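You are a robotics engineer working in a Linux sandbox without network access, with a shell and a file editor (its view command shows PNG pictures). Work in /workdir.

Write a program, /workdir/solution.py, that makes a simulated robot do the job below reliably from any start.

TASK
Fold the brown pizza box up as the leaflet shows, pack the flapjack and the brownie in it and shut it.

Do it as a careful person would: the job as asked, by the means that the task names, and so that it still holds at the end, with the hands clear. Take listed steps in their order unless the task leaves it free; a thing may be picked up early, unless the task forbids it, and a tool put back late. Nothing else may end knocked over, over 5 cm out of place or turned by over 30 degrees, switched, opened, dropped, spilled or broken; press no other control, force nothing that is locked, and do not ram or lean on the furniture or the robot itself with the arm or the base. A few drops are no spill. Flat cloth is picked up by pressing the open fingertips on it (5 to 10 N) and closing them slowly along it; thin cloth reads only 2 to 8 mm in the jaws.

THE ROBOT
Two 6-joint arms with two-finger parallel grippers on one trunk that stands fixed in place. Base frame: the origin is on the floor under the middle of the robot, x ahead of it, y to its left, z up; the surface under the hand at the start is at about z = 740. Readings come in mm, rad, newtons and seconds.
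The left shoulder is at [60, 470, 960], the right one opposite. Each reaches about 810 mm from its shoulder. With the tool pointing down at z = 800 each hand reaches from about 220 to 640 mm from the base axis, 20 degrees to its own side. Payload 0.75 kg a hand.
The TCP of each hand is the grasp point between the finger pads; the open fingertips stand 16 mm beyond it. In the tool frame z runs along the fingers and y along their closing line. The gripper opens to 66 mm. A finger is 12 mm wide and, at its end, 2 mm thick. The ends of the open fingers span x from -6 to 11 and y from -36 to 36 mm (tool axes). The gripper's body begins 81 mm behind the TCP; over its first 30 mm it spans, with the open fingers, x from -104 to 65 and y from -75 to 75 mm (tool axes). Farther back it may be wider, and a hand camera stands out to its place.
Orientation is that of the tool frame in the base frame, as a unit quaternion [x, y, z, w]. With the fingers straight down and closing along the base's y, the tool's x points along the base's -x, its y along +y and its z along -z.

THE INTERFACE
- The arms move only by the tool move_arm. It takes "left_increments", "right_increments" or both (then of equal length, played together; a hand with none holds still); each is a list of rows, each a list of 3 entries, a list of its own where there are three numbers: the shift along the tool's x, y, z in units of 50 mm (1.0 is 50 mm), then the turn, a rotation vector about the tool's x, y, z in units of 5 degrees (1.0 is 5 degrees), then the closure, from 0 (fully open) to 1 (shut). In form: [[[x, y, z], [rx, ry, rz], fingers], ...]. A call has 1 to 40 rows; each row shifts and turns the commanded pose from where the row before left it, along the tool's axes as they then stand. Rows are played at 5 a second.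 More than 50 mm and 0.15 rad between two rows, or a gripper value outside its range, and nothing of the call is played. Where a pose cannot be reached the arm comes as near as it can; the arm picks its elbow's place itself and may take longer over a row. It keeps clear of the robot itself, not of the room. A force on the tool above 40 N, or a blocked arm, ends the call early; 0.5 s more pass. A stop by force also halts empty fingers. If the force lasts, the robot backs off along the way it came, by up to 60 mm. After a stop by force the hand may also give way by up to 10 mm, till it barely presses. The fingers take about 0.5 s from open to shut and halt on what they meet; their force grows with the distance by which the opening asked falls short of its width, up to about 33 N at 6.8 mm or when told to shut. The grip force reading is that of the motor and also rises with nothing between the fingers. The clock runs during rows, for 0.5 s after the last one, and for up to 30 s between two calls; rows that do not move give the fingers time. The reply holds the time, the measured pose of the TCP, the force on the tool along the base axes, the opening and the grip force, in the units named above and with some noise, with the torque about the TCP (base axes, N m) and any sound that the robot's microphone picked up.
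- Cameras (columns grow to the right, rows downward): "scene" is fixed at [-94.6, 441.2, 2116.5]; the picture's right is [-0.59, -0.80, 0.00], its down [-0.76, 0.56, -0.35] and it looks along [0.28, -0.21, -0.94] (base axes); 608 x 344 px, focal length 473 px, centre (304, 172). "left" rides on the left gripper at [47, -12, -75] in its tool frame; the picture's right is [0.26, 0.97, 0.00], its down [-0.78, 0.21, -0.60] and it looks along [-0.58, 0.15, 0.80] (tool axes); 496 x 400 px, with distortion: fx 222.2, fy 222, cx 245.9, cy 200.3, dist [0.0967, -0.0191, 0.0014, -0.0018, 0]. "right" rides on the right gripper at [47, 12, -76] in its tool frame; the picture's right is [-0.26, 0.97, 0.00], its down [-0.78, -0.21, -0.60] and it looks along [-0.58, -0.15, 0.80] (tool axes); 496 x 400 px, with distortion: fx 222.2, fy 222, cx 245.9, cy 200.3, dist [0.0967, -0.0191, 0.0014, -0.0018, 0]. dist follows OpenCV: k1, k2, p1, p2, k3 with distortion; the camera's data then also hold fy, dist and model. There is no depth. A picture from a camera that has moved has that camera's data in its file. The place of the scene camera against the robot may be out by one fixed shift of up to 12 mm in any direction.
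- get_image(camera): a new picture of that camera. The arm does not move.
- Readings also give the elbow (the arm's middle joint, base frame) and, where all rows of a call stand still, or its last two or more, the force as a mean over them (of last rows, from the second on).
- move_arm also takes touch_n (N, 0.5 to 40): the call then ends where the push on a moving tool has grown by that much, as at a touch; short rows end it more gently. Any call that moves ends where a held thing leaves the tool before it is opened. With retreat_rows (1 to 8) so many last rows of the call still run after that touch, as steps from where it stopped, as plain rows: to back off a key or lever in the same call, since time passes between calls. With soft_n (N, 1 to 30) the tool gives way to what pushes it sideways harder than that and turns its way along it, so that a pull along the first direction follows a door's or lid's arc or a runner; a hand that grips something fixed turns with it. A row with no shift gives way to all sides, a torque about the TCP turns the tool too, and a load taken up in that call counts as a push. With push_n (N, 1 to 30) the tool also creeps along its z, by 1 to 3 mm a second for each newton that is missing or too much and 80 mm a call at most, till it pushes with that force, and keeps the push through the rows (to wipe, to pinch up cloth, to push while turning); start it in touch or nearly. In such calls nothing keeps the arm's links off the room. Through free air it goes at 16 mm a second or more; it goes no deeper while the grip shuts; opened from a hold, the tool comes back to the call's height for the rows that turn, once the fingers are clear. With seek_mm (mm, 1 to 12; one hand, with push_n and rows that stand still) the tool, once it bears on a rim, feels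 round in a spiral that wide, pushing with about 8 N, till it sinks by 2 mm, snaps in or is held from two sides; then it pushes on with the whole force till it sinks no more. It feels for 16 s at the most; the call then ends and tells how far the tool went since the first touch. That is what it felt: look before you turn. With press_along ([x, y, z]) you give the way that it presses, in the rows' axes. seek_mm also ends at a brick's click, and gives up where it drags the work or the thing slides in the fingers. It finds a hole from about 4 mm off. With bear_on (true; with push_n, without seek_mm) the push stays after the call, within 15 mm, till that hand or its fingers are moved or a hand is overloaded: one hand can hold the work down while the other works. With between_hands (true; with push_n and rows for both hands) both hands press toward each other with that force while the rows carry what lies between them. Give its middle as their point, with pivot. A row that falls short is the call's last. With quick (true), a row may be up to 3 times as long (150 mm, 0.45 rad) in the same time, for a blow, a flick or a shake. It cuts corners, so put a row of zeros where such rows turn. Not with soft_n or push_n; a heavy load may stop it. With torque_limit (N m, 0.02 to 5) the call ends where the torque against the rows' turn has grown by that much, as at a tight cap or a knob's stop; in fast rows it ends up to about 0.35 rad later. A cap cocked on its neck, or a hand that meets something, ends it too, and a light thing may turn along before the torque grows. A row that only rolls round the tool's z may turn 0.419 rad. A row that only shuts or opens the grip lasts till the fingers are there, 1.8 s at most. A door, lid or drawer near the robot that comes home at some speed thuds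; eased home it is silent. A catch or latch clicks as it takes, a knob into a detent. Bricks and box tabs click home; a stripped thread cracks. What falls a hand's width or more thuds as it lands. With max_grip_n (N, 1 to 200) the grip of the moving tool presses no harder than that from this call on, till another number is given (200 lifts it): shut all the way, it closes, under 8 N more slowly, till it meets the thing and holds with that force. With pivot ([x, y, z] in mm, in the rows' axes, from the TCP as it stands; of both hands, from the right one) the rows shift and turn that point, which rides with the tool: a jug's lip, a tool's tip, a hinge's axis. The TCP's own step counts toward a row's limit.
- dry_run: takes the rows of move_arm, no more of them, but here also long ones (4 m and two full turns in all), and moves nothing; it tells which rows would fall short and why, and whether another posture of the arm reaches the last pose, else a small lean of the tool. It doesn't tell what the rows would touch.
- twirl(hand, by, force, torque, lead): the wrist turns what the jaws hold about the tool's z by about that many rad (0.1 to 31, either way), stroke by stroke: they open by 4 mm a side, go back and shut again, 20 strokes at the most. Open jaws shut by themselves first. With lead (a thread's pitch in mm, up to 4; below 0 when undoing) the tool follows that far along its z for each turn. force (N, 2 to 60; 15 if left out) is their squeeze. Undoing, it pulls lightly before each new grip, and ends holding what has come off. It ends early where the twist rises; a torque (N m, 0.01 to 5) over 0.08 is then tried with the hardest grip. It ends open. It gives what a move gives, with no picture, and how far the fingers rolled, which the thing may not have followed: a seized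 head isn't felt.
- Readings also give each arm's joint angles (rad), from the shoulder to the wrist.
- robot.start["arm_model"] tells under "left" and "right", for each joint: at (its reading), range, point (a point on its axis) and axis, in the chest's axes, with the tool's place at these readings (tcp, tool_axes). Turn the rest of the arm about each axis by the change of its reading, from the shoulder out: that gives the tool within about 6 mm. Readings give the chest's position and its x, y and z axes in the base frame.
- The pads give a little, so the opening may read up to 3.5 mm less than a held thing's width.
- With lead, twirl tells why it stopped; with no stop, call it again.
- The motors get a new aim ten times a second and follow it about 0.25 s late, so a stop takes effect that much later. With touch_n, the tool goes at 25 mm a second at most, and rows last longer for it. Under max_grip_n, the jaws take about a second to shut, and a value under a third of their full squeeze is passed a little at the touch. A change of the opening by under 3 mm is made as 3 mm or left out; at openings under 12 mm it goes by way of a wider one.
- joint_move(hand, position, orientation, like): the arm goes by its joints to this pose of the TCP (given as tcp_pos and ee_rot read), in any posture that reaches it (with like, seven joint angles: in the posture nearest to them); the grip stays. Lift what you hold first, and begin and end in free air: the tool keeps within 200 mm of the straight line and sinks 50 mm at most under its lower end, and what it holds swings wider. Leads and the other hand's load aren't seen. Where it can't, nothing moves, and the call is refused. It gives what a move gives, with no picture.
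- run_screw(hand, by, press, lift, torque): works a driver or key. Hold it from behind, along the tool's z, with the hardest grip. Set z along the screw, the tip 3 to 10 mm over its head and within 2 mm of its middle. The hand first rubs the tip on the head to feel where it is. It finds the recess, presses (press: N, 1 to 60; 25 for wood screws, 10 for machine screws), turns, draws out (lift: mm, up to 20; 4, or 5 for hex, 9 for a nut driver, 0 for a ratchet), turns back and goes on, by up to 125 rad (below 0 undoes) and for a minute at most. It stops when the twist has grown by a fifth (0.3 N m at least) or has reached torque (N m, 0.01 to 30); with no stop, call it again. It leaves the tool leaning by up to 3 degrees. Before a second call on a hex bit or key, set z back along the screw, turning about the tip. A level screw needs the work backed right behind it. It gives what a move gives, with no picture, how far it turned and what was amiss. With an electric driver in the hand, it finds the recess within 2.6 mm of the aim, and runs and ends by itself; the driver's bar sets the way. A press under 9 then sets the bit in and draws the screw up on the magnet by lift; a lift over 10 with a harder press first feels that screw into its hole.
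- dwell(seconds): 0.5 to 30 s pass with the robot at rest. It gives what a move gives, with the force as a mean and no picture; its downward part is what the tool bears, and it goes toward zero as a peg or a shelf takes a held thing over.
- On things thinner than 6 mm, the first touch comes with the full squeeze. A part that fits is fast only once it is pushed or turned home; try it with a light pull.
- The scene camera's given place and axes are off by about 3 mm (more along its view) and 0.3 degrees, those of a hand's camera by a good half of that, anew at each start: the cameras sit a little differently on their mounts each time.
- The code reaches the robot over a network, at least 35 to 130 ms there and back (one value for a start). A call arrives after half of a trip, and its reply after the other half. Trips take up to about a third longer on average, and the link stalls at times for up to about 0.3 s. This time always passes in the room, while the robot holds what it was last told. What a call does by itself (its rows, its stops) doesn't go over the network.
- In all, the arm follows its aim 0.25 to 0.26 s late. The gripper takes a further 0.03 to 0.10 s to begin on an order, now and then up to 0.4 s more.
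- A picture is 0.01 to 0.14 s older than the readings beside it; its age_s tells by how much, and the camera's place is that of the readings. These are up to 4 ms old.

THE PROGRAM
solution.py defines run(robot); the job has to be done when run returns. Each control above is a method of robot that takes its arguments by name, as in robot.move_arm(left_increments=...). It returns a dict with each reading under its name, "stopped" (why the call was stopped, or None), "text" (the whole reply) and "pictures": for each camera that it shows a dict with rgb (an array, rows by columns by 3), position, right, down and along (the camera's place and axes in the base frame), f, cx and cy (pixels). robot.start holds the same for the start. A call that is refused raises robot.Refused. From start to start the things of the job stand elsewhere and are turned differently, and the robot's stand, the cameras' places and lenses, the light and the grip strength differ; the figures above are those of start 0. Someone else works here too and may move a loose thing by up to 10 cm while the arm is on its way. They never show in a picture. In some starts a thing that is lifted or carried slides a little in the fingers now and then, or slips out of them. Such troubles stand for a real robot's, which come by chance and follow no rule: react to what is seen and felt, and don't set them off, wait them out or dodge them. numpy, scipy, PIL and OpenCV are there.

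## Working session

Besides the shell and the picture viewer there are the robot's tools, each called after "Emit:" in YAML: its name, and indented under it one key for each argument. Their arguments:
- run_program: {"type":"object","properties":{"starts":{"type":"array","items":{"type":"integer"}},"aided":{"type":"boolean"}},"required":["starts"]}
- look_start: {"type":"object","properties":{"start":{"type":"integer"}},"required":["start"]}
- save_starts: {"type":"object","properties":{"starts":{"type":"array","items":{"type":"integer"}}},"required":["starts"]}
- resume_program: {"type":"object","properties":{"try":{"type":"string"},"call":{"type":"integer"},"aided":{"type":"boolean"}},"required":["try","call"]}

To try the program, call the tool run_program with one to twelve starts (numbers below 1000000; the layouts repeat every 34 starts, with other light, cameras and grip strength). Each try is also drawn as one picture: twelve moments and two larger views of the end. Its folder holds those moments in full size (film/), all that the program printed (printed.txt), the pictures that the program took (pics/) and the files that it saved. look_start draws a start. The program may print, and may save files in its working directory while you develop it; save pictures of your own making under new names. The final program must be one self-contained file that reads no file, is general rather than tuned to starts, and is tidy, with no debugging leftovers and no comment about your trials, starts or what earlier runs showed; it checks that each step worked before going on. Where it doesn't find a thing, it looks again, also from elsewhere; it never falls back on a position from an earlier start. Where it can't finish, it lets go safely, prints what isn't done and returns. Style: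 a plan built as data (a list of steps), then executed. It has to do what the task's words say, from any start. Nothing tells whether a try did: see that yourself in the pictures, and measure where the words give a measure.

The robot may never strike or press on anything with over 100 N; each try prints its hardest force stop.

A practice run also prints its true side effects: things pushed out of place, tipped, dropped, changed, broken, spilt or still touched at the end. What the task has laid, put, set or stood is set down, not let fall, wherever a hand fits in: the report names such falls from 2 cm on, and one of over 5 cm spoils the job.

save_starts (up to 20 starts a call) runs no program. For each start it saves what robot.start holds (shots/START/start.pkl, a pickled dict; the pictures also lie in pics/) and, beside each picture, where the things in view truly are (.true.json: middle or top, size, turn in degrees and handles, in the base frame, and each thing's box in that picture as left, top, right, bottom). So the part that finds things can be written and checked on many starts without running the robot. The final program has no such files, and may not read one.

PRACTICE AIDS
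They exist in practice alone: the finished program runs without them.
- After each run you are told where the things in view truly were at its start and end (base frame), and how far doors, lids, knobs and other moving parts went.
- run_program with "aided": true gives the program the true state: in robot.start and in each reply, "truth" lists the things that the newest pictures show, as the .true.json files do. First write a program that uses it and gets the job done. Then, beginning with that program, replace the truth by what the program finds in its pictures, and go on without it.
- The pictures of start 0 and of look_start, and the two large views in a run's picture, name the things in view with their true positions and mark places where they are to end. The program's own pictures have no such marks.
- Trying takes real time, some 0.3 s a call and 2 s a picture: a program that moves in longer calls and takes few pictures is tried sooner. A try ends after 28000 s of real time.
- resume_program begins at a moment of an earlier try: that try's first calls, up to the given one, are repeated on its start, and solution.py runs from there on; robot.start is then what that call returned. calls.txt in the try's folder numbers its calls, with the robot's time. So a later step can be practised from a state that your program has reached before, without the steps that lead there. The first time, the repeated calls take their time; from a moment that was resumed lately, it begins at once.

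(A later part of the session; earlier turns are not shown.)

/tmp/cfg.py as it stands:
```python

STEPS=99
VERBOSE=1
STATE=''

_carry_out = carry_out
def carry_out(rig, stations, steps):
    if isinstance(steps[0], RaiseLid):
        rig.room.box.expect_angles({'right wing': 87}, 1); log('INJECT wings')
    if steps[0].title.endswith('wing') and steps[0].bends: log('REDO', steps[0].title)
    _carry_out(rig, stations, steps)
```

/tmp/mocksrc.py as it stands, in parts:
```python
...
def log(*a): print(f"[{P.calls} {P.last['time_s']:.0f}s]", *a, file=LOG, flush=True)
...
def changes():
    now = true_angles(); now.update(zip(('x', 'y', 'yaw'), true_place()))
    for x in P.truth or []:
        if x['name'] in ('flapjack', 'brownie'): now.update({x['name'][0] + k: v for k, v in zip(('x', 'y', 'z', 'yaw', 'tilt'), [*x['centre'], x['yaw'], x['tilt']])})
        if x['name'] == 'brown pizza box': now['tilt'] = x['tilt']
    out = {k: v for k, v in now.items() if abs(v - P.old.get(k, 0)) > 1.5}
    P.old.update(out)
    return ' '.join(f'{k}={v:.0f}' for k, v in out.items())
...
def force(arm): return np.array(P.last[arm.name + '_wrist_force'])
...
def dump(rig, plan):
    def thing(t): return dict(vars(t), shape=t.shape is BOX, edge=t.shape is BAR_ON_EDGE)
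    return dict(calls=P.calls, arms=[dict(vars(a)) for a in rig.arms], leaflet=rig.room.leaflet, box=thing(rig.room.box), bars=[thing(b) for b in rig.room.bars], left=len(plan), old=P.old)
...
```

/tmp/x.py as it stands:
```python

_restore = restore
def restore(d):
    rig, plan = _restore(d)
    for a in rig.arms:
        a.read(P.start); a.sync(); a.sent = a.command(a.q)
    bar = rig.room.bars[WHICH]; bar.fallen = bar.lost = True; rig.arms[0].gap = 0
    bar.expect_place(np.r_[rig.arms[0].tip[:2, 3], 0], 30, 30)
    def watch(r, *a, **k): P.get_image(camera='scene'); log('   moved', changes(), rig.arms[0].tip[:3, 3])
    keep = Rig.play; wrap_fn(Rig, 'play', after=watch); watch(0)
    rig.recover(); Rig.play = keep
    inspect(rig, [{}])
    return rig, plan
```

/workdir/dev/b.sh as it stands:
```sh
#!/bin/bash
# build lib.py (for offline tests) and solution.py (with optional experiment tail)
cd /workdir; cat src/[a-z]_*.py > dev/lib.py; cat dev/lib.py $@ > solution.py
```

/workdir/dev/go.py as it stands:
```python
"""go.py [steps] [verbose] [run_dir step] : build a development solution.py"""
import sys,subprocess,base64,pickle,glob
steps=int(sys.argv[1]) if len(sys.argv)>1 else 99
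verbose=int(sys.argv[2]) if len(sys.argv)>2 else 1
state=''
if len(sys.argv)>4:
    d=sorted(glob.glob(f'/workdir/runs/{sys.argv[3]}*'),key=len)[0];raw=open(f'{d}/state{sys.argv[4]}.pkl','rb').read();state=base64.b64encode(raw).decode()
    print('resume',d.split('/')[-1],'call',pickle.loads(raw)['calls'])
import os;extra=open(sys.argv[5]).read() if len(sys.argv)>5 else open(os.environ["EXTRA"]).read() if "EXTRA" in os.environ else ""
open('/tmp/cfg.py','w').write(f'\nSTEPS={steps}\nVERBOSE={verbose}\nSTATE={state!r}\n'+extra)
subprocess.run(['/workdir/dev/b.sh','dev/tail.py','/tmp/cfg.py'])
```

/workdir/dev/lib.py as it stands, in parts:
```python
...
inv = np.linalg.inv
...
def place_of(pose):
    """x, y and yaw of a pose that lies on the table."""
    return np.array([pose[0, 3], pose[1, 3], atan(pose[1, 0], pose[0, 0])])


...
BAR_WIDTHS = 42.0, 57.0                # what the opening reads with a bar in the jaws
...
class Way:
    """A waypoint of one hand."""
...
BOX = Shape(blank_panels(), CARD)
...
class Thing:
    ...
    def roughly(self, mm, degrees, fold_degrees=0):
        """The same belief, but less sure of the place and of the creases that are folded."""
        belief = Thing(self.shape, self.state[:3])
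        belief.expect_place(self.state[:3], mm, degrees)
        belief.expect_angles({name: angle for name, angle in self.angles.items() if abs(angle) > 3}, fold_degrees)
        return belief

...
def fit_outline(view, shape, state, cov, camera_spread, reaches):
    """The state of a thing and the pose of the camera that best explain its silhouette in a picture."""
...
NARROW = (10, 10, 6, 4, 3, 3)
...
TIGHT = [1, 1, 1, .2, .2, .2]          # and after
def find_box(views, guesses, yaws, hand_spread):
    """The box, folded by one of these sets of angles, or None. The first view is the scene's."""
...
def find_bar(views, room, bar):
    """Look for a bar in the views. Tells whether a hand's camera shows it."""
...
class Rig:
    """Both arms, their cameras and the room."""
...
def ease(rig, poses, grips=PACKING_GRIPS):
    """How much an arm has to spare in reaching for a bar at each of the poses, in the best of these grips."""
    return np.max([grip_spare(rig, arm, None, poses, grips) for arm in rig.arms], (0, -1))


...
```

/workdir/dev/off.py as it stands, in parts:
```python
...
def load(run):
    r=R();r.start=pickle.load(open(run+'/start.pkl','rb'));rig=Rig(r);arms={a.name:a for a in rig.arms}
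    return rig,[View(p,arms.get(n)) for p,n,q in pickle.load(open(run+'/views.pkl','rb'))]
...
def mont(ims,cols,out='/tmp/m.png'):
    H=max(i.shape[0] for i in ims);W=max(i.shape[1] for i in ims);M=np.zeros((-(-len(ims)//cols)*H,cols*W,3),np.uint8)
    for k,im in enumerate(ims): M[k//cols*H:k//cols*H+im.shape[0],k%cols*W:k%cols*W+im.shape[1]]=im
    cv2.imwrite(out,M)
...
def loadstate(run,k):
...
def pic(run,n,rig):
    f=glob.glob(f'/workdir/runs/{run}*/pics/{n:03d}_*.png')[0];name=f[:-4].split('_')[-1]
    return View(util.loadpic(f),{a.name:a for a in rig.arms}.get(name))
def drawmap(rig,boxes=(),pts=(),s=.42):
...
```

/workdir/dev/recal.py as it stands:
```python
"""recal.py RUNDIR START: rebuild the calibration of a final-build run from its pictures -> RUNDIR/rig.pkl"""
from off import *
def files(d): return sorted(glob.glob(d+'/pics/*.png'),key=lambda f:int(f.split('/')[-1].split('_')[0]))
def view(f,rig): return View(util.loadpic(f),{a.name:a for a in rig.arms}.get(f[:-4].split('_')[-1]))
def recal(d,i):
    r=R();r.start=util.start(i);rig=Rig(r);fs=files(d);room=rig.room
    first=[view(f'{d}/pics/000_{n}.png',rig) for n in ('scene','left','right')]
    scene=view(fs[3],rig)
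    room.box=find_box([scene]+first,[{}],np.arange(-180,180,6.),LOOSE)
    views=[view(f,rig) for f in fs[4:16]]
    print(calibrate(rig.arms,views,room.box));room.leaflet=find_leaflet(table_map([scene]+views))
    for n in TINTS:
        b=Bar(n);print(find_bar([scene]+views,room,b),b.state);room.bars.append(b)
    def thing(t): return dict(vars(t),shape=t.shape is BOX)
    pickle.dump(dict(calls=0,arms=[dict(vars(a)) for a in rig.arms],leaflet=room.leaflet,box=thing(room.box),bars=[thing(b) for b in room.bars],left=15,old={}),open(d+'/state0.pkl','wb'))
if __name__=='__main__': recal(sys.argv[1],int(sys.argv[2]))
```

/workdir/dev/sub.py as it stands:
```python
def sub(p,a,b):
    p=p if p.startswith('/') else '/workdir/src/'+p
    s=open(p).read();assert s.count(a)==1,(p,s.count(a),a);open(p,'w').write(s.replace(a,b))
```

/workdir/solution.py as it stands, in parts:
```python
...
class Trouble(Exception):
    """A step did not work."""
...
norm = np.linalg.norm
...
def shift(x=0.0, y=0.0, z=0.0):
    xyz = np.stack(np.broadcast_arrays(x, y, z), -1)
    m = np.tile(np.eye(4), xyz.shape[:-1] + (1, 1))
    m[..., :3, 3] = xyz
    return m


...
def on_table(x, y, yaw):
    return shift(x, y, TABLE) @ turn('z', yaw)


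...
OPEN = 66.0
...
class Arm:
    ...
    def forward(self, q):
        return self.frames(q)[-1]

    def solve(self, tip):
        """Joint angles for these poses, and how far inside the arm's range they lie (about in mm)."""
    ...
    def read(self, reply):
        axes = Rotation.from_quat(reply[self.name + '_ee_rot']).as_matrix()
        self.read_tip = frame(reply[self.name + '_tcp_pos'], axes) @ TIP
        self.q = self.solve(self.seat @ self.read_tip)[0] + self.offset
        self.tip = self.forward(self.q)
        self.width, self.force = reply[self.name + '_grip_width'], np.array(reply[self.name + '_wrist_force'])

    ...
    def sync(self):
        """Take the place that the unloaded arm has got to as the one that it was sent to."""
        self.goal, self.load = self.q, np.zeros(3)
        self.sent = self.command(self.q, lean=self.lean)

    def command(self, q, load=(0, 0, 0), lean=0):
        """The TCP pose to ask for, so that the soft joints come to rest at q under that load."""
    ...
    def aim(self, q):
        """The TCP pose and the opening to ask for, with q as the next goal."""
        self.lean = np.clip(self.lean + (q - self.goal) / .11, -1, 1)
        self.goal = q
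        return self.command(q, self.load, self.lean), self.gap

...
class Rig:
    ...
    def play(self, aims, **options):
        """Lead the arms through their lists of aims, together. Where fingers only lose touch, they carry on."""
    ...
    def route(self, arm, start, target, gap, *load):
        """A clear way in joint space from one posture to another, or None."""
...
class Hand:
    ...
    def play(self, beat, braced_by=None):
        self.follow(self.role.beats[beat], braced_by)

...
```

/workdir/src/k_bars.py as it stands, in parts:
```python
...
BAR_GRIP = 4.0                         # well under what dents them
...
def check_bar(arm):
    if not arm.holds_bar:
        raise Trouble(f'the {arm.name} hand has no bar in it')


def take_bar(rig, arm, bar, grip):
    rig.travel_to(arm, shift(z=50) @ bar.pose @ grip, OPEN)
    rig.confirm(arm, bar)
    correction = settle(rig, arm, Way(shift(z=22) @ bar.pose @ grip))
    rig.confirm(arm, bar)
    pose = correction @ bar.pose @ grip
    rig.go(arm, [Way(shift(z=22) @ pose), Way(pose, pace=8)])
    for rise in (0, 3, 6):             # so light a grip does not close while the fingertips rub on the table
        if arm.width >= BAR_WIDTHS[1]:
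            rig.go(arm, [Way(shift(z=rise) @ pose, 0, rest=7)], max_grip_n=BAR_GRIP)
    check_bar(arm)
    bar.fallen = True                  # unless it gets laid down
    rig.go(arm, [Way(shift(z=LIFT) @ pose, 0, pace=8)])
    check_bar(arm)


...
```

```bash
cd /workdir && cat > /tmp/st159.py <<'E'
from recal import *
d='runs/103_start159'
rig,plan=loadstate('103_start159',0)
ang={}
for s in plan[:12]: ang|=s.course[-1]
print(ang)
vs=[pic('103_start159',n,rig) for n in (577,557,560)]
box=find_box(vs,[ang],np.arange(-180,180,6.),TIGHT);print(box.state)
b=box.roughly(4,2,5)
for v in vs[1:]+[pic('103_start159',536,rig)]:
    f=fit_outline(v,BOX,b.state,b.cov,TIGHT,NARROW);print(f.share,f.state);b.state,b.cov=f.state,f.cov
rig.room.box=b
bar=rig.room.bars[1];bar.lost=True
print(find_bar([pic('103_start159',540,rig)],rig.room,bar),bar.state,place_of(inv(b.pose)@bar.pose))
D=pickle.load(open(d+'/state0.pkl','rb'))
def thing(t): return dict(vars(t),shape=t.shape is BOX)
D.update(calls=509,box=thing(b),bars=[thing(bar)],left=2)
pickle.dump(D,open(d+'/state13.pkl','wb'))
print(place_of(rig.room.leaflet))
bar.lost=bar.fallen=True
print(find_bar([pic('103_start159',582,rig)],rig.room,bar),bar.state,place_of(inv(b.pose)@bar.pose),ease(rig,bar.pose))
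cv2.imwrite('/tmp/m.png',drawmap(rig,s=.6))
E
./py /tmp/st159.py; grep -n "^50[0-9] " runs/103_start159/calls.txt | cut -c1-60
```

```text
{'right wall': 90, 'right front ear': 90, 'right back ear': 88, 'left wall': 90, 'left front ear': 90, 'left back ear': 88, 'front wall': 90, 'wall top': 80, 'inner wall': 100, 'right wing': 91, 'left wing': 91, 'flap': 62, 'back wall': 28, 'lid': 0}
[360.6  63.7   9.   -0.   88.1  78.5 100.   25.1   0.   64.8  90.7  88.8  88.4  90.   91.5  93.7  88.2  89.6]
0.972972972972973 [360.4  63.4   8.8  -0.   88.1  76.6 100.   24.5   0.   64.8  90.4  88.8  88.9  90.   91.9  93.3  88.5  89.6]
0.9383561643835616 [360.3  63.3   8.8  -0.   88.2  74.7 100.   24.2   0.   64.8  90.4  88.8  89.6  90.   91.9  93.2  88.8  89.6]
0.9407407407407408 [360.5  63.1   8.3   0.   87.8  73.6 100.   26.8   0.   64.8  90.5  88.8  90.4  90.   91.8  94.2  88.9  89.6]
True [143.6 739.   -0.9   0. ] [-116.5  700.2   -9.3]
[412.  460.   43.5]
True [244.9 405.7  14.6   0. ] [-64.6 355.7   6.2] -0.9450130116068441
500:500 1401.5 s move_arm
501:501 1403.3 s move_arm
502:502 1405.3 s move_arm
503:503 1408.5 s move_arm
504:504 1411.8 s move_arm
505:505 1411.9 s get_image
506:506 1415.2 s move_arm
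507:507 1418.7 s move_arm
508:508 1418.8 s get_image
509:509 1422.0 s move_arm
```

View /tmp/m.png

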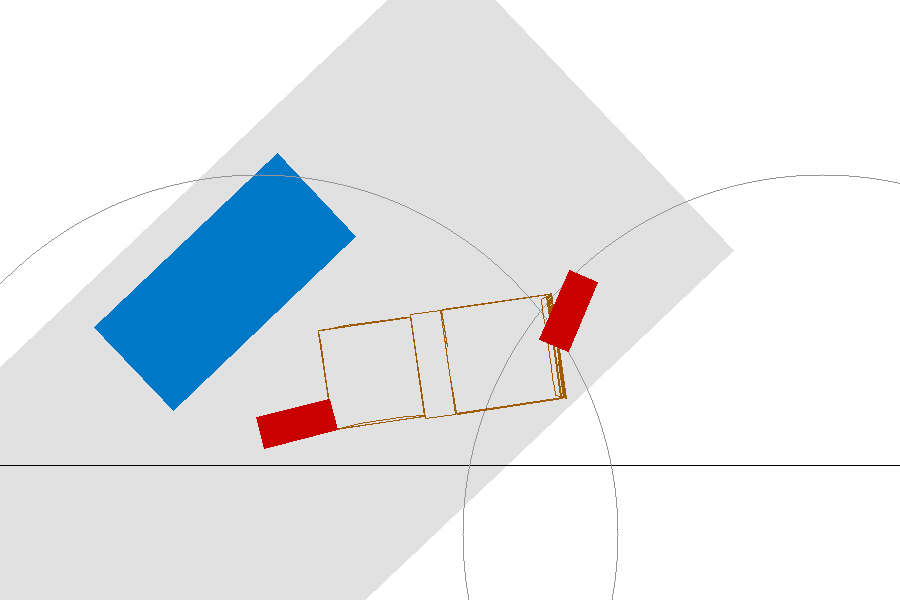

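```bash
cd /workdir && cat > dev/inject.py <<'E'

_restore = restore
def restore(d):
    rig, plan = _restore(d)
    for a in rig.arms:
        a.read(P.start); a.goal = a.q; a.sync(); a.sent = a.command(a.q)
    return rig, plan
_lay, INJECTED = lay_bar, []
def lay_bar(rig, arm, bar, grip, target, height):
    if INJECTED: return _lay(rig, arm, bar, grip, target, height)
    INJECTED.append(1)
    path = rig.route(arm, arm.goal, arm.solve(shift(z=height) @ target @ grip)[0], 0, bar, grip)
    poses = arm.forward(path) @ inv(grip)
    k = norm(poses[:, :2, 3] - DROP, axis=1).argmin()
    log('  inject at', k, len(path), poses[k, :3, 3], place_of(inv(rig.room.box.pose) @ poses[k]))
    aims = [arm.aim(q) for q in path[:k - 1]]
    arm.gap = OPEN
    aims += [arm.aim(q) for q in path[k - 1:k + 3]]
    try: rig.play({arm: aims})
    finally: arm.sync()
    raise Trouble('injected')
E
cat > /tmp/p.py <<'E'
from off import *
for P in pickle.load(open('/tmp/carry/23.pkl','rb'))[-1:]:
    for p in P['poses']: print(p[:3,3],place_of(inv(on_table(*P['box'][:3]))@p))
E
./py /tmp/p.py; (echo "DROP=(340,260);ATTEMPTS=1"; cat dev/inject.py) > /tmp/x.py; python3 dev/go.py 99 1 103_start159 13 /tmp/x.py
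```

```text
[140. 740. 792.] [-81.4 678.2 169.2]
[143.3 760.4 823.4] [-74.4 697.6 168.7]
[145.7 777.2 857.2] [-68.9 713.7 168.1]
[147.1 790.3 893.1] [-65.  726.3 167.6]
[147.5 799.4 930.5] [-62.9 735.1 167.1]
[146.9 804.2 969. ] [-62.6 740.  166.6]
[ 145.2  804.8 1008. ] [-64.2 740.8 166.1]
[ 142.5  801.  1047.1] [-67.6 737.6 165.8]
[ 138.6  792.7 1085.7] [-72.9 730.2 165.4]
[ 133.8  780.2 1123.3] [-80.  718.8 165.2]
[ 128.   763.5 1159.4] [-88.8 703.5 165. ]
[ 167.1  751.6 1159.4] [-52.7 684.5 159.8]
[ 204.2  734.6 1159.4] [-19.4 660.8 154.5]
[ 238.6  712.6 1159.4] [ 10.4 632.9 149.3]
[ 269.8  686.3 1159.5] [ 36.1 601.1 144.1]
[ 297.2  655.9 1159.5] [ 57.3 566.2 138.9]
[ 320.1  622.1 1159.5] [ 73.6 528.7 133.7]
[ 338.4  585.5 1159.5] [ 84.6 489.4 128.6]
[ 351.4  546.8 1159.5] [ 90.3 448.9 123.4]
[ 359.2  506.7 1159.5] [ 90.4 408.1 118.3]
[ 361.4  465.9 1159.5] [ 85.  367.6 113.2]
[ 358.1  425.2 1159.5] [ 74.1 328.2 108.2]
[ 349.4  385.3 1159.6] [ 58.1 290.6 103.1]
[ 335.3  346.9 1159.6] [ 37.1 255.5  98.1]
[ 316.1  310.8 1159.6] [ 11.5 223.6  93.1]
[ 292.3  277.6 1159.6] [-18.1 195.5  88.1]
[ 264.2  247.9 1159.6] [-51.3 171.6  83.2]
[ 278.6  223.6 1143.8] [-41.6 145.   83.9]
[ 292.4  199.9 1124.7] [-32.4 119.1  84.5]
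[ 305.5  177.2 1102.5] [-23.9  94.3  85.2]
[ 317.4  155.6 1077. ] [-16.2  70.9  85.8]
[ 328.1  135.5 1048.6] [-9.5 49.1 86.4]
[ 337.2  117.  1017.4] [-4.  29.3 87.1]
[344.5 100.6 983.6] [ 0.2 11.8 87.7]
[349.9  86.3 947.4] [ 2.8 -3.2 88.3]
[353.1  74.4 909.2] [  3.7 -15.5  88.9]
[353.9  65.1 869.3] [  2.8 -24.8  89.4]
[352.3  58.5 828. ] [  0. -31.  90.]
[352.3  58.5 818. ] [  0. -31.  90.]
resume 103_start159 call 509
```

Emit:
resume_program:
  try: "103_start159"
  call: 509
  aided: true

```text
start 159: the program ran to its end; ended at 1460 s after 13 calls; force stops 0; side effects: bake brownie was dropped, not set down; brownie was let fall 41 cm into its place; picture: runs/105_start159/film.png
truly, at the start (base frame, mm): brown pizza box middle [363.0, 223.0, 741.0], turned 73.0 degrees; flapjack middle [430.0, -40.0, 748.0], turned 67.0 degrees; brown pizza box inside top [361.0, 223.0, 743.0], turned 73.0 degrees; brownie middle [568.0, -34.0, 748.0], turned 169.0 degrees; brown pizza box right side middle [396.0, 333.0, 741.0], turned to -0.0 degrees (shut 90.0, open 0.0); brown pizza box right back ear middle [284.0, 367.0, 741.0], turned to 0.0 degrees (shut 90.0, open 0.0); brown pizza box back wall middle [248.0, 258.0, 741.0], turned to -0.0 degrees (shut 90.0, open 0.0); leaflet middle [474.0, 523.0, 873.0], turned -46.0 degrees; brown pizza box right front ear middle [509.0, 299.0, 741.0], turned to -0.0 degrees (shut 90.0, open 0.0); brown pizza box front wall middle [478.0, 188.0, 741.0], turned to -0.0 degrees (shut 90.0, open 0.0); brown pizza box left side middle [329.0, 113.0, 741.0], turned to 0.0 degrees (shut 90.0, open 0.0); brown pizza box wall top middle [508.0, 179.0, 741.0], turned to -0.0 degrees (shut 90.0, open 0.0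); brown pizza box left back ear middle [217.0, 147.0, 741.0], turned to 0.0 degrees (shut 90.0, open 0.0); brown pizza box left front ear middle [442.0, 79.0, 741.0], turned to -0.0 degrees (shut 90.0, open 0.0); brown pizza box inner wall middle [538.0, 169.0, 741.0], turned to -0.0 degrees (shut 90.0, open 0.0); brown pizza box lid middle [138.0, 291.0, 741.0], turned to 0.0 degrees (shut 90.0, open 0.0)
truly, at the end (base frame, mm): brown pizza box middle [360.0, 63.0, 741.0], turned 12.0 degrees; flapjack middle [358.0, 101.0, 751.0], turned -78.0 degrees; brown pizza box inside top [360.0, 64.0, 743.0], turned 12.0 degrees; brownie middle [322.0, 314.0, 751.0], turned 109.0 degrees; leaflet middle [474.0, 523.0, 873.0], turned -46.0 degrees; brown pizza box lid flap middle [292.0, 387.0, 763.0], turned to 65.5 degrees (shut 90.0, open 0.0); brown pizza box right lid wing middle [391.0, 313.0, 764.0], turned to 91.5 degrees (shut 90.0, open 0.0)
truly, parts that move: brown pizza box right side turns from 90 (shut) to 0 (open) degrees: -0 at the start, -0 to 157.9 on the way, 90.2 at the end; brown pizza box right back ear turns from 90 (shut) to 0 (open) degrees: 0 at the start, -68 to 149.9 on the way, 84.6 at the end; brown pizza box back wall turns from 90 (shut) to 0 (open) degrees: -0 at the start, -1 to 72.7 on the way, 0.3 at the end; brown pizza box right front ear turns from 90 (shut) to 0 (open) degrees: -0 at the start, -68 to 149.2 on the way, 89.6 at the end; brown pizza box front wall turns from 90 (shut) to 0 (open) degrees: -0 at the start, -2.4 to 90.5 on the way, 89.6 at the end; brown pizza box left side turns from 90 (shut) to 0 (open) degrees: 0 at the start, 0 to 152.2 on the way, 91.3 at the end; brown pizza box wall top turns from 90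 (shut) to 0 (open) degrees: -0 at the start, -0.2 to 98.2 on the way, 80 at the end; brown pizza box left back ear turns from 90 (shut) to 0 (open) degrees: 0 at the start, -49.2 to 151.5 on the way, 89.1 at the end
pack the brownie: injected
```

```bash
cd /workdir && cat runs/105_start159/log.txt | cut -c1-220; cat > /tmp/v.py <<'E'
from recal import *
d=sorted(glob.glob('runs/'+sys.argv[1]+'*'))[0];fs=files(d)[-int(sys.argv[2]):]
ims=[]
for f in fs:
    im=cv2.imread(f);im=cv2.resize(im,None,fx=400/im.shape[1],fy=400/im.shape[1]);cv2.putText(im,f.split('/')[-1][:-4],(5,20),0,.6,(0,255,255),2);ims.append(im)
mont(ims,min(4,len(ims)))
E
./py /tmp/v.py 105 4
```

```text
[509 1422s]    sync left [  17.  143. -114.   -1.  -24.    9.]
[509 1422s]    sync right [ -61. -403. -106.   -2.  -26.   -9.]
[509 1422s] == 13 pack the brownie
[509 1422s]   cast left spare 16 at [360.  63.   8.]
[511 1436s]    l confirm [145. 740.  -1.] fx=359 fy=103 fz=751 fyaw=-80 bx=132 by=740 bz=748 byaw=179
[513 1438s]    l confirm [146. 741.  -1.] 
[515 1442s]     bar w46.2 f4.0
[516 1444s]     bar w46.2 f4.4
[516 1444s]   took w46.2 f4.4 bx=130 bz=790
[516 1444s]   inject at 25 40 [ 287.  276. 1158.] [-42. 221. -89.]
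[517 1450s]   > heard: thud
[517 1450s]   TROUBLE in perform: injected LS=91 rb=85 lb=89 rw=92 lw=94 x=360 y=63 yaw=12 fy=101 fyaw=-78 bx=322 by=314 bz=751 byaw=109
[521 1460s]   inspect err [ 5. -4. -1.] RS:94/90 LS:88/91 rb:91/85 WT:73/80 BW:22/0 rw:89/92 lw:99/94 | RS=90 rf=90 lf=90 FW=90 WT=80 IW=99 FL=66
FAILED Traceback (most recent call last):
  File "solution.py", line 2679, in run
    carry_out(rig, stations, plan); plan.pop(0)
    ~~~~~~~~~^^^^^^^^^^^^^^^^^^^^^
  File "solution.py", line 2549, in carry_out
    raise Trouble(f'could not {step.title}')
<run_path>.Trouble: could not pack the brownie

[522 1460s] end 
```

View /tmp/m.png

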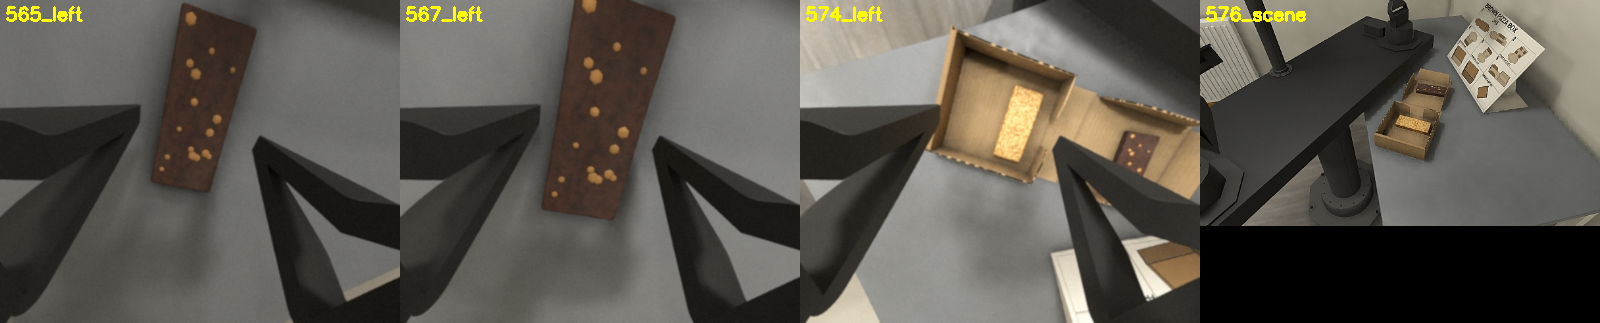

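```bash
cd /workdir; (echo "DROP=(335,590);ATTEMPTS=2"; cat dev/inject.py) > /tmp/x.py; python3 dev/go.py 1 1 103_start159 13 /tmp/x.py
```

```text
resume 103_start159 call 509
```

Emit:
resume_program:
  try: "103_start159"
  call: 509
  aided: true

```text
start 159: the program ran to its end; ended at 1507 s after 32 calls; force stops 0; side effects: none; picture: runs/106_start159/film.png
truly, at the start (base frame, mm): brown pizza box middle [363.0, 223.0, 741.0], turned 73.0 degrees; flapjack middle [430.0, -40.0, 748.0], turned 67.0 degrees; brown pizza box inside top [361.0, 223.0, 743.0], turned 73.0 degrees; brownie middle [568.0, -34.0, 748.0], turned 169.0 degrees; brown pizza box right side middle [396.0, 333.0, 741.0], turned to -0.0 degrees (shut 90.0, open 0.0); brown pizza box right back ear middle [284.0, 367.0, 741.0], turned to 0.0 degrees (shut 90.0, open 0.0); brown pizza box back wall middle [248.0, 258.0, 741.0], turned to -0.0 degrees (shut 90.0, open 0.0); leaflet middle [474.0, 523.0, 873.0], turned -46.0 degrees; brown pizza box right front ear middle [509.0, 299.0, 741.0], turned to -0.0 degrees (shut 90.0, open 0.0); brown pizza box front wall middle [478.0, 188.0, 741.0], turned to -0.0 degrees (shut 90.0, open 0.0); brown pizza box left side middle [329.0, 113.0, 741.0], turned to 0.0 degrees (shut 90.0, open 0.0); brown pizza box wall top middle [508.0, 179.0, 741.0], turned to -0.0 degrees (shut 90.0, open 0.0); brown pizza box left back ear middle [217.0, 147.0, 741.0], turned to 0.0 degrees (shut 90.0, open 0.0); brown pizza box left front ear middle [442.0, 79.0, 741.0], turned to -0.0 degrees (shut 90.0, open 0.0); brown pizza box inner wall middle [538.0, 169.0, 741.0], turned to -0.0 degrees (shut 90.0, open 0.0); brown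 pizza box lid middle [138.0, 291.0, 741.0], turned to 0.0 degrees (shut 90.0, open 0.0)
truly, at the end (base frame, mm): brown pizza box middle [359.0, 67.0, 741.0], turned 9.0 degrees; flapjack middle [359.0, 103.0, 751.0], turned -80.0 degrees; brown pizza box inside top [358.0, 69.0, 743.0], turned 9.0 degrees; brownie middle [145.0, 822.0, 748.0], turned -174.0 degrees; brown pizza box lid flap middle [309.0, 365.0, 859.0], turned to 67.2 degrees (shut 90.0, open 0.0); brown pizza box right lid wing middle [403.0, 295.0, 822.0], turned to 92.1 degrees (shut 90.0, open 0.0); leaflet middle [474.0, 523.0, 873.0], turned -46.0 degrees; brown pizza box left lid wing middle [244.0, 268.0, 822.0], turned to 93.5 degrees (shut 90.0, open 0.0); brown pizza box lid middle [322.0, 287.0, 800.0], turned to -1.3 degrees (shut 90.0, open 0.0)
truly, parts that move: brown pizza box right side turns from 90 (shut) to 0 (open) degrees: -0 at the start, -0 to 90.2 on the way, 90.2 at the end; brown pizza box right back ear turns from 90 (shut) to 0 (open) degrees: 0 at the start, 0 to 84.7 on the way, 84.7 at the end; brown pizza box back wall turns from 90 (shut) to 0 (open) degrees: -0 at the start, -0 to 24.9 on the way, 24.9 at the end; brown pizza box right front ear turns from 90 (shut) to 0 (open) degrees: -0 at the start, -0 to -0 on the way, -0 at the end; brown pizza box front wall turns from 90 (shut) to 0 (open) degrees: -0 at the start, -0 to 89.6 on the way, 89.6 at the end; brown pizza box left side turns from 90 (shut) to 0 (open) degrees: 0 at the start, 0 to 91.3 on the way, 91.3 at the end; brown pizza box wall top turns from 90 (shut) to 0 (open) degrees: -0 at the start, -0 to 80 on the way, 80 at the end; brown pizza box left back ear turns from 90 (shut) to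 0 (open) degrees: 0 at the start, 0 to 89.2 on the way, 89.2 at the end
pack the brownie: injected
pack the brownie: stopped in row 5 (left hand): the held thing left the tool; the commanded pose is now the measured one
```

```bash
cd /workdir && cat runs/106_start159/log.txt | cut -c1-200
```

```text
[509 1422s]    sync left [  17.  143. -114.   -1.  -24.    9.]
[509 1422s]    sync right [ -61. -403. -106.   -2.  -26.   -9.]
[509 1422s] == 13 pack the brownie
[509 1422s]   cast left spare 16 at [360.  63.   8.]
[512 1436s]    l confirm [146. 741.  -1.] FL=67 fx=359 fy=103 fz=751 fyaw=-80 bx=132 by=740 bz=748 byaw=179
[514 1438s]    l confirm [146. 741.  -1.] 
[516 1446s]     bar w55.4 f2.8
[517 1448s]     bar w47.5 f3.0
[517 1448s]   took w47.5 f3.0 by=738 bz=776
[517 1448s]   inject at 17 40 [ 340.  582. 1159.] [ 55. 516. -50.]
[518 1450s]   STOPPED stopped in row 8 (left hand): the held thing left the tool; the commanded pose is now the measured one
[519 1453s]   TROUBLE in perform: injected rw=92 lw=94 bx=144 by=825 bz=748 byaw=-174
[523 1462s]   inspect err [ 0. -3. -0.] rb:91/85 FW:87/90 WT:73/80 rw:89/92 | RS=90 LS=91 rb=85 lb=89 FW=90 WT=80 IW=99 BW=25 x=359 y=67 yaw=9
[527 1471s]    find True False [160. 825.   6.] 
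[527 1471s]   seek_bar [160. 825.   6.] 
[527 1471s]   cast left spare 24 at [359.  65.   9.]
[529 1481s]    l confirm [159. 825.   6.] 
[531 1482s]    l confirm [159. 827.   6.] 
[533 1487s]     bar w50.6 f2.6
[534 1490s]   STOPPED stopped in row 5 (left hand): the held thing left the tool; the commanded pose is now the measured one
[534 1490s]   TROUBLE in take_bar: stopped in row 5 (left hand): the held thing left the tool; the commanded pose is now the measured one by=822
[540 1507s]   inspect err [ 2. -3. -0.] rb:91/85 WT:72/80 rw:89/92 | 
FAILED Traceback (most recent call last):
  File "solution.py", line 2679, in run
    carry_out(rig, stations, plan); plan.pop(0)
    ~~~~~~~~~^^^^^^^^^^^^^^^^^^^^^
  File "solution.py", line 2549, in carry_out
    raise Trouble(f'could not {step.title}')
<run_path>.Trouble: could not pack the brownie

[541 1507s] end 
```

```bash
cd /workdir && tail -14 runs/105_start159/calls.txt | tr '\n' ';'; echo; tail -33 runs/106_start159/calls.txt | tr '\n' ';'; echo; grep -h -B2 "  took" runs/*/log.txt | grep -E "bar w|took" | sed -E 's/^\[([0-9]+) ([0-9]+)s\] +/\2 /' | cut -c1-70 | awk '{printf "%s | ", $0; if ($2=="took") print ""}' | cut -c1-150 | tail -70
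```

```text
509 1422.0 s move_arm;510 1436.4 s move_arm;511 1436.5 s get_image;512 1437.7 s move_arm;513 1437.8 s get_image;514 1439.2 s move_arm;515 1442.5 s move_arm;516 1444.2 s move_arm;517 1450.5 s move_arm;518 1453.0 s move_arm;519 1456.3 s move_arm;520 1456.3 s get_image;521 1459.6 s move_arm;522 1459.8 s get_image;
509 1422.0 s move_arm;510 1436.0 s move_arm;511 1436.1 s get_image;512 1436.3 s get_image;513 1437.5 s move_arm;514 1437.6 s get_image;515 1439.0 s move_arm;516 1446.0 s move_arm;517 1447.8 s move_arm;518 1450.1 s move_arm;519 1453.3 s move_arm;520 1455.9 s move_arm;521 1459.2 s move_arm;522 1459.3 s get_image;523 1462.5 s move_arm;524 1462.7 s get_image;525 1467.2 s move_arm;526 1467.3 s get_image;527 1471.3 s move_arm;528 1481.2 s move_arm;529 1481.3 s get_image;530 1482.5 s move_arm;531 1482.6 s get_image;532 1484.0 s move_arm;533 1487.2 s move_arm;534 1490.0 s move_arm;535 1491.2 s move_arm;536 1493.3 s move_arm;537 1500.4 s move_arm;538 1503.7 s move_arm;539 1503.8 s get_image;540 1507.0 s move_arm;541 1507.2 s get_image;
123 took w50.4 f4.6 fx=488 fz=792 | 
149 took w50.8 f2.7 fz=788 | 
189 took w46.4 f4.1 by=59 bz=779 | 
234 took w47.2 f3.0 bx=611 by=173 bz=782 btilt=2 | 
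270 took w46.8 f3.4 bx=405 by=-46 bz=784 | 
122 took w50.3 f4.6 fx=501 fy=-27 fz=781 | 
173 took w45.6 f4.5 bx=655 by=128 bz=783 | 
1248 took w50.5 f3.5 fz=789 | 
1303 took w47.4 f3.0 bx=320 bz=792 | 
170 took w50.5 f3.5 fx=561 fy=-70 fz=790 | 
195 took w50.8 f3.7 fx=453 fy=-10 fz=786 | 
231 took w47.6 f2.7 bx=595 bz=785 | 
1153 took w51.0 f2.8 fy=738 fz=789 | 
1205 took w47.3 f2.9 by=857 bz=790 | 
190 took w50.4 f4.9 fz=793 | 
223 took w50.6 f2.8 fx=416 fy=-10 fz=789 | 
303 took w46.2 f3.4 bx=584 by=114 bz=782 | 
1247 took w50.8 f2.7 fy=779 fz=790 | 
1383 took w45.1 f4.8 by=902 bz=792 | 
1456 took w45.3 f4.0 by=848 bz=790 byaw=77 | 
165 took w50.8 f2.8 fx=552 fz=782 | 
202 took w50.4 f4.7 fy=-85 fz=783 | 
1298 took w50.4 f4.9 fz=789 | 
1428 took w46.4 f3.0 bx=632 by=148 bz=785 | 
1461 took w45.2 f4.7 bx=607 bz=787 | 
125 bar w50.4 f3.2 | 127 bar w50.4 f3.9 | 127 took w50.4 f3.9 fz=790 | 
156 bar w47.2 f3.0 | 158 bar w46.4 f2.5 | 158 took w46.4 f2.5 bx=491 bz=792 | 
183 bar w47.2 f3.1 | 185 bar w46.4 f2.9 | 185 took w46.4 f2.9 bz=790 | 
1126 bar w50.4 f3.8 | 1128 bar w50.4 f3.1 | 1128 took w50.4 f3.1 fz=790 | 
1200 bar w46.8 f3.1 | 1202 bar w46.4 f2.8 | 1202 took w46.4 f2.8 bx=534 by=664 bz=789 | 
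162 bar w50.8 f2.7 | 164 bar w50.8 f3.0 | 164 took w50.8 f3.0 fx=551 fz=779 | 
189 bar w50.8 f2.3 | 191 bar w50.8 f2.8 | 191 took w50.8 f2.8 fx=434 fy=-86 fz=783 | 
1128 bar w50.8 f2.3 | 1130 bar w50.8 f2.5 | 1130 took w50.8 f2.5 fz=790 | 
1197 bar w45.2 f3.9 | 1198 bar w45.2 f3.8 | 1198 took w45.2 f3.8 by=110 bz=788 | 
137 bar w50.8 f4.3 | 139 bar w50.6 f3.9 | 139 took w50.6 f3.9 fy=-166 fz=789 | 
162 bar w46.8 f3.4 | 163 bar w46.8 f3.3 | 163 took w46.8 f3.3 bx=500 by=-158 bz=789 | 
1126 bar w50.8 f4.0 | 1127 bar w50.8 f3.6 | 1127 took w50.8 f3.6 fx=294 fy=-94 fz=792 | 
1171 bar w46.4 f3.8 | 1173 bar w46.4 f3.5 | 1173 took w46.4 f3.5 bz=790 | 
125 bar w50.3 f4.2 | 127 bar w50.3 f4.2 | 127 took w50.3 f4.2 fz=789 | 
151 bar w51.1 f2.4 | 153 bar w51.1 f2.9 | 153 took w51.1 f2.9 fy=-8 fz=787 | 
206 bar w45.6 f3.8 | 208 bar w45.6 f4.2 | 208 took w45.6 f4.2 bz=789 | 
230 bar w47.2 f2.7 | 232 bar w47.2 f3.2 | 232 took w47.2 f3.2 bx=292 by=-36 bz=785 | 
1122 bar w50.3 f4.8 | 1124 bar w49.9 f4.5 | 1124 took w49.9 f4.5 fx=475 fz=788 | 
1167 bar w44.9 f5.3 | 1168 bar w44.9 f5.3 | 1168 took w44.9 f5.3 bz=789 | 
124 bar w49.7 f5.8 | 126 bar w49.7 f6.1 | 126 took w49.7 f6.1 fx=531 fz=784 | 
1126 bar w50.8 f3.4 | 1128 bar w50.8 f3.1 | 1128 took w50.8 f3.1 fz=789 | 
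1217 bar w45.5 f4.0 | 1219 bar w45.5 f4.0 | 1219 took w45.5 f4.0 bx=601 by=212 bz=789 | 
135 bar w50.4 f4.1 | 136 bar w50.4 f4.2 | 136 took w50.4 f4.2 fx=469 fy=-4 fz=785 | 
166 bar w50.5 f4.1 | 167 bar w50.5 f3.2 | 167 took w50.5 f3.2 fy=24 fz=793 | 
217 bar w46.9 f2.9 | 219 bar w46.7 f3.7 | 219 took w46.7 f3.7 by=159 bz=790 | 
1270 bar w50.2 f4.5 | 1272 bar w50.2 f4.7 | 1272 took w50.2 f4.7 fy=799 fz=791 | 
1329 bar w46.5 f3.2 | 1331 bar w46.5 f3.7 | 1331 took w46.5 f3.7 bz=791 | 
208 bar w43.7 f3.2 | 210 bar w46.8 f1.8 | 210 took w46.8 f1.8 by=-203 bz=789 | 
228 bar w46.2 f3.9 | 230 bar w46.2 f3.6 | 230 took w46.2 f3.6 bx=512 by=-146 bz=789 | 
254 bar w46.2 f4.0 | 256 bar w46.2 f4.1 | 256 took w46.2 f4.1 by=-33 bz=788 | 
1222 bar w53.3 f2.6 | 1224 bar w45.1 f0.0 | 1224 took w45.1 f0.0 bx=530 by=670 bz=750 byaw=-52 btilt=2 | 
1277 bar w47.9 f2.3 | 1279 bar w46.8 f2.7 | 1279 took w46.8 f2.7 bx=532 bz=784 | 
1342 bar w47.2 f4.4 | 1343 bar w46.4 f3.0 | 1343 took w46.4 f3.0 y=-10 fy=25 bx=380 bz=792 | 
1369 bar w47.0 f2.9 | 1371 bar w46.8 f2.5 | 1371 took w46.8 f2.5 bx=345 by=-195 bz=790 | 
168 bar w50.7 f2.6 | 170 bar w50.7 f3.0 | 170 took w50.7 f3.0 fy=-70 fz=787 | 
195 bar w50.3 f3.9 | 196 bar w50.3 f3.5 | 196 took w50.3 f3.5 fy=-11 fz=783 | 
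232 bar w46.6 f3.5 | 234 bar w46.6 f3.3 | 234 took w46.6 f3.3 bx=593 by=112 bz=781 | 
1259 bar w50.3 f3.6 | 1261 bar w50.3 f3.8 | 1261 took w50.3 f3.8 fx=215 fz=789 | 
1313 bar w47.0 f2.8 | 1315 bar w47.0 f3.0 | 1315 took w47.0 f3.0 bz=789 | 
127 bar w50.2 f4.3 | 129 bar w50.2 f4.5 | 129 took w50.2 f4.5 fx=532 fy=-28 fz=785 | 
1263 bar w50.8 f3.0 | 1265 bar w50.8 f2.8 | 1265 took w50.8 f2.8 fz=790 | 
1352 bar w46.2 f2.9 | 1354 bar w46.2 f2.1 | 1354 took w46.2 f2.1 bz=787 | 
1394 bar w46.9 f2.5 | 1396 bar w46.9 f2.7 | 1396 took w46.9 f2.7 by=211 bz=788 | 
1442 bar w46.2 f4.0 | 1444 bar w46.2 f4.4 | 1444 took w46.2 f4.4 bx=130 bz=790 | 
1446 bar w55.4 f2.8 | 1448 bar w47.5 f3.0 | 1448 took w47.5 f3.0 by=738 bz=776 | 
```

```bash
cd /workdir && grep -H "" runs/{079,083,084,099,103}_start*/printed.txt | grep -E "left the tool|no bar" | cut -c6-150; python3 - <<'E'
import json,glob
S=set()
for f in glob.glob('/workdir/shots/*/pics/000_scene.true.json'):
    for t in json.load(open(f))['things']:
        if t['name'] in('flapjack','brownie'): S.add((t['name'],tuple(t.get('size',()))))
print(S)
E
```

```text
083_start115/printed.txt:fold up the right wall: stopped in row 6 (left hand): the held thing left the tool; the commanded pose is now the measur
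084_start128/printed.txt:pack the brownie: stopped in row 6 (right hand): the held thing left the tool; the commanded pose is now the measured on
084_start130/printed.txt:fold up the right wall: stopped in row 6 (left hand): the held thing left the tool; the commanded pose is now the measur
084_start133/printed.txt:pack the flapjack: the left hand has no bar in it
084_start133/printed.txt:pack the flapjack: the left hand has no bar in it
084_start133/printed.txt:pack the flapjack: the left hand has no bar in it
084_start135/printed.txt:pack the brownie: stopped in row 6 (right hand): the held thing left the tool; the commanded pose is now the measured on
084_start136/printed.txt:fold up the right wall: stopped in row 36 (left hand): the held thing left the tool; the commanded pose is now the measu
103_start151/printed.txt:fold up the right wall: stopped in row 11 (left hand): the held thing left the tool; the commanded pose is now the measu
103_start154/printed.txt:fold up the right wall: stopped in row 6 (right hand): the held thing left the tool; the commanded pose is now the measu
103_start156/printed.txt:fold up the right wall: stopped in row 6 (right hand): the held thing left the tool; the commanded pose is now the measu
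103_start156/printed.txt:pack the flapjack: stopped in row 6 (right hand): the held thing left the tool; the commanded pose is now the measured o
103_start159/printed.txt:pack the brownie: stopped in row 31 (left hand): the held thing left the tool; the commanded pose is now the measured on
{('flapjack', (52.0, 125.0, 16.0)), ('brownie', (52.0, 125.0, 16.0))}
```

```bash
cd /workdir && cat > /tmp/e.py <<'E'
from sub import sub
sub('k_bars.py','''    for rise in (0, 3, 6):             # so light a grip does not close while the fingertips rub on the table
        if arm.width >= BAR_WIDTHS[1]:
            rig.go(arm, [Way(shift(z=rise) @ pose, 0, rest=7)], max_grip_n=BAR_GRIP)
    check_bar(arm)
''','''    for rise in (0, 3, 6, 9):          # so light a grip does not close while the fingertips rub on the table
        rig.go(arm, [Way(shift(z=rise) @ pose, 0, rest=5)], max_grip_n=BAR_GRIP)
    check_bar(arm)
''')
E
./py /tmp/e.py; cat >> dev/inject.py <<'E'
_go = Rig.go
def go(rig, arm, ways, *a, **k):
    _go(rig, arm, ways, *a, **k)
    if k.get('max_grip_n') == BAR_GRIP: log(f'    closing w{arm.width} f{P.last[arm.name + "_grasp_force"]} F{force(arm)} lag {(arm.tip - arm.forward(arm.goal))[2, 3]:.1f} z {arm.tip[2, 3]:.1f}', changes())
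Rig.go = go
E
(echo "DROP=(335,590);ATTEMPTS=3"; cat dev/inject.py) > /tmp/x.py; python3 dev/go.py 1 1 103_start159 13 /tmp/x.py
```

```text
resume 103_start159 call 509
```

Emit:
resume_program:
  try: "103_start159"
  call: 509
  aided: true

```text
start 159: the program ran to its end; ended at 1537 s after 44 calls; force stops 0; side effects: none; picture: runs/107_start159/film.png
truly, at the start (base frame, mm): brown pizza box middle [363.0, 223.0, 741.0], turned 73.0 degrees; flapjack middle [430.0, -40.0, 748.0], turned 67.0 degrees; brown pizza box inside top [361.0, 223.0, 743.0], turned 73.0 degrees; brownie middle [568.0, -34.0, 748.0], turned 169.0 degrees; brown pizza box right side middle [396.0, 333.0, 741.0], turned to -0.0 degrees (shut 90.0, open 0.0); brown pizza box right back ear middle [284.0, 367.0, 741.0], turned to 0.0 degrees (shut 90.0, open 0.0); brown pizza box back wall middle [248.0, 258.0, 741.0], turned to -0.0 degrees (shut 90.0, open 0.0); leaflet middle [474.0, 523.0, 873.0], turned -46.0 degrees; brown pizza box right front ear middle [509.0, 299.0, 741.0], turned to -0.0 degrees (shut 90.0, open 0.0); brown pizza box front wall middle [478.0, 188.0, 741.0], turned to -0.0 degrees (shut 90.0, open 0.0); brown pizza box left side middle [329.0, 113.0, 741.0], turned to 0.0 degrees (shut 90.0, open 0.0); brown pizza box wall top middle [508.0, 179.0, 741.0], turned to -0.0 degrees (shut 90.0, open 0.0); brown pizza box left back ear middle [217.0, 147.0, 741.0], turned to 0.0 degrees (shut 90.0, open 0.0); brown pizza box left front ear middle [442.0, 79.0, 741.0], turned to -0.0 degrees (shut 90.0, open 0.0); brown pizza box inner wall middle [538.0, 169.0, 741.0], turned to -0.0 degrees (shut 90.0, open 0.0); brown pizza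 box lid middle [138.0, 291.0, 741.0], turned to 0.0 degrees (shut 90.0, open 0.0)
truly, at the end (base frame, mm): brown pizza box middle [359.0, 67.0, 741.0], turned 9.0 degrees; flapjack middle [359.0, 103.0, 751.0], turned -80.0 degrees; brown pizza box inside top [358.0, 69.0, 743.0], turned 9.0 degrees; brownie middle [368.0, 36.0, 751.0], turned -81.0 degrees; brown pizza box lid flap middle [309.0, 365.0, 859.0], turned to 67.2 degrees (shut 90.0, open 0.0); brown pizza box right lid wing middle [403.0, 295.0, 822.0], turned to 92.1 degrees (shut 90.0, open 0.0); leaflet middle [478.0, 523.0, 873.0], turned -46.0 degrees; brown pizza box left lid wing middle [244.0, 268.0, 822.0], turned to 93.5 degrees (shut 90.0, open 0.0); brown pizza box lid middle [322.0, 287.0, 800.0], turned to -1.3 degrees (shut 90.0, open 0.0)
truly, parts that move: brown pizza box right side turns from 90 (shut) to 0 (open) degrees: -0 at the start, -0 to 90.2 on the way, 90.2 at the end; brown pizza box right back ear turns from 90 (shut) to 0 (open) degrees: 0 at the start, 0 to 84.7 on the way, 84.7 at the end; brown pizza box back wall turns from 90 (shut) to 0 (open) degrees: -0 at the start, -0 to 24.9 on the way, 24.9 at the end; brown pizza box right front ear turns from 90 (shut) to 0 (open) degrees: -0 at the start, -0 to -0 on the way, -0 at the end; brown pizza box front wall turns from 90 (shut) to 0 (open) degrees: -0 at the start, -0 to 89.6 on the way, 89.6 at the end; brown pizza box left side turns from 90 (shut) to 0 (open) degrees: 0 at the start, 0 to 91.3 on the way, 91.3 at the end; brown pizza box wall top turns from 90 (shut) to 0 (open) degrees: -0 at the start, -0 to 80 on the way, 80 at the end; brown pizza box left back ear turns from 90 (shut) to 0 (open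) degrees: 0 at the start, 0 to 89.2 on the way, 89.2 at the end
pack the brownie: injected
```

```bash
cd /workdir && cat runs/107_start159/log.txt | cut -c1-170
```

```text
[509 1422s]    sync left [  17.  143. -114.   -1.  -24.    9.]
[509 1422s]    sync right [ -61. -403. -106.   -2.  -26.   -9.]
[509 1422s] == 13 pack the brownie
[509 1422s]   cast left spare 16 at [360.  63.   8.]
[512 1437s]    l confirm [146. 741.  -1.] FL=67 fx=359 fy=103 fz=751 fyaw=-80 bx=132 by=740 bz=748 byaw=179
[514 1439s]    l confirm [146. 741.  -1.] 
[516 1443s]     closing w50.2 f2.7 F[-2.  2.  8.] lag -1.4 z 744.8 bx=128
[517 1445s]     closing w46.0 f3.5 F[ 0.  2. -2.] lag -1.1 z 748.1 bx=130
[518 1447s]     closing w46.2 f3.9 F[ 0.  2. -3.] lag -1.6 z 750.6 bz=751
[519 1448s]     closing w46.2 f3.8 F[ 0.  1. -2.] lag -1.8 z 753.4 bz=753
[519 1448s]     bar w46.2 f3.8
[520 1450s]     bar w46.2 f3.4
[520 1450s]   took w46.2 f3.4 bz=786
[520 1450s]   inject at 17 40 [ 340.  582. 1159.] [ 55. 517. -50.]
[521 1455s]   > heard: thud
[521 1455s]    sync left [ 4.  2. -8.  1. -0. -0.]
[521 1455s]   TROUBLE in perform: injected rw=92 lw=94 bx=162 by=829 bz=748 byaw=147 btilt=180
[523 1461s]    sync left [ 6.  3.  8. -0.  1.  0.]
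[525 1464s]   inspect err [ 1. -4. -1.] rb:91/85 WT:73/80 rw:89/92 | RS=90 LS=91 rb=85 lb=89 FW=90 WT=80 IW=99 BW=25 x=359 y=67 yaw=9
[529 1473s]    find True False [178. 829. -34.] 
[529 1473s]   seek_bar [178. 829. -34.] 
[529 1473s]   cast left spare 23 at [360.  64.   9.]
[531 1480s]    l confirm [177. 830. -33.] 
[533 1482s]    l confirm [177. 830. -33.] 
[535 1487s]     closing w47.2 f3.0 F[-0.  1.  4.] lag -1.5 z 743.0 
[536 1489s]     closing w47.2 f3.0 F[-0.  3. -1.] lag -1.2 z 746.3 by=826 bz=751
[537 1491s]     closing w47.2 f2.7 F[-0.  1. -2.] lag -2.1 z 748.4 bz=753
[538 1493s]     closing w47.2 f3.0 F[ 0.  0. -3.] lag -2.6 z 750.9 bz=756
[538 1493s]     bar w47.2 f3.0
[539 1494s]     bar w47.2 f3.0
[539 1494s]   took w47.2 f3.0 bx=164 bz=789
[541 1508s]    sync left [10. -2.  5.  0. -0. -0.]
[542 1510s]     bar w47.2 f2.8
[545 1515s]   laid bx=368 by=36 bz=751 byaw=-81
[549 1530s]   inspect err [ 2. -4. -0.] rb:91/85 WT:72/80 rw:89/92 | 
[553 1537s] end 
```

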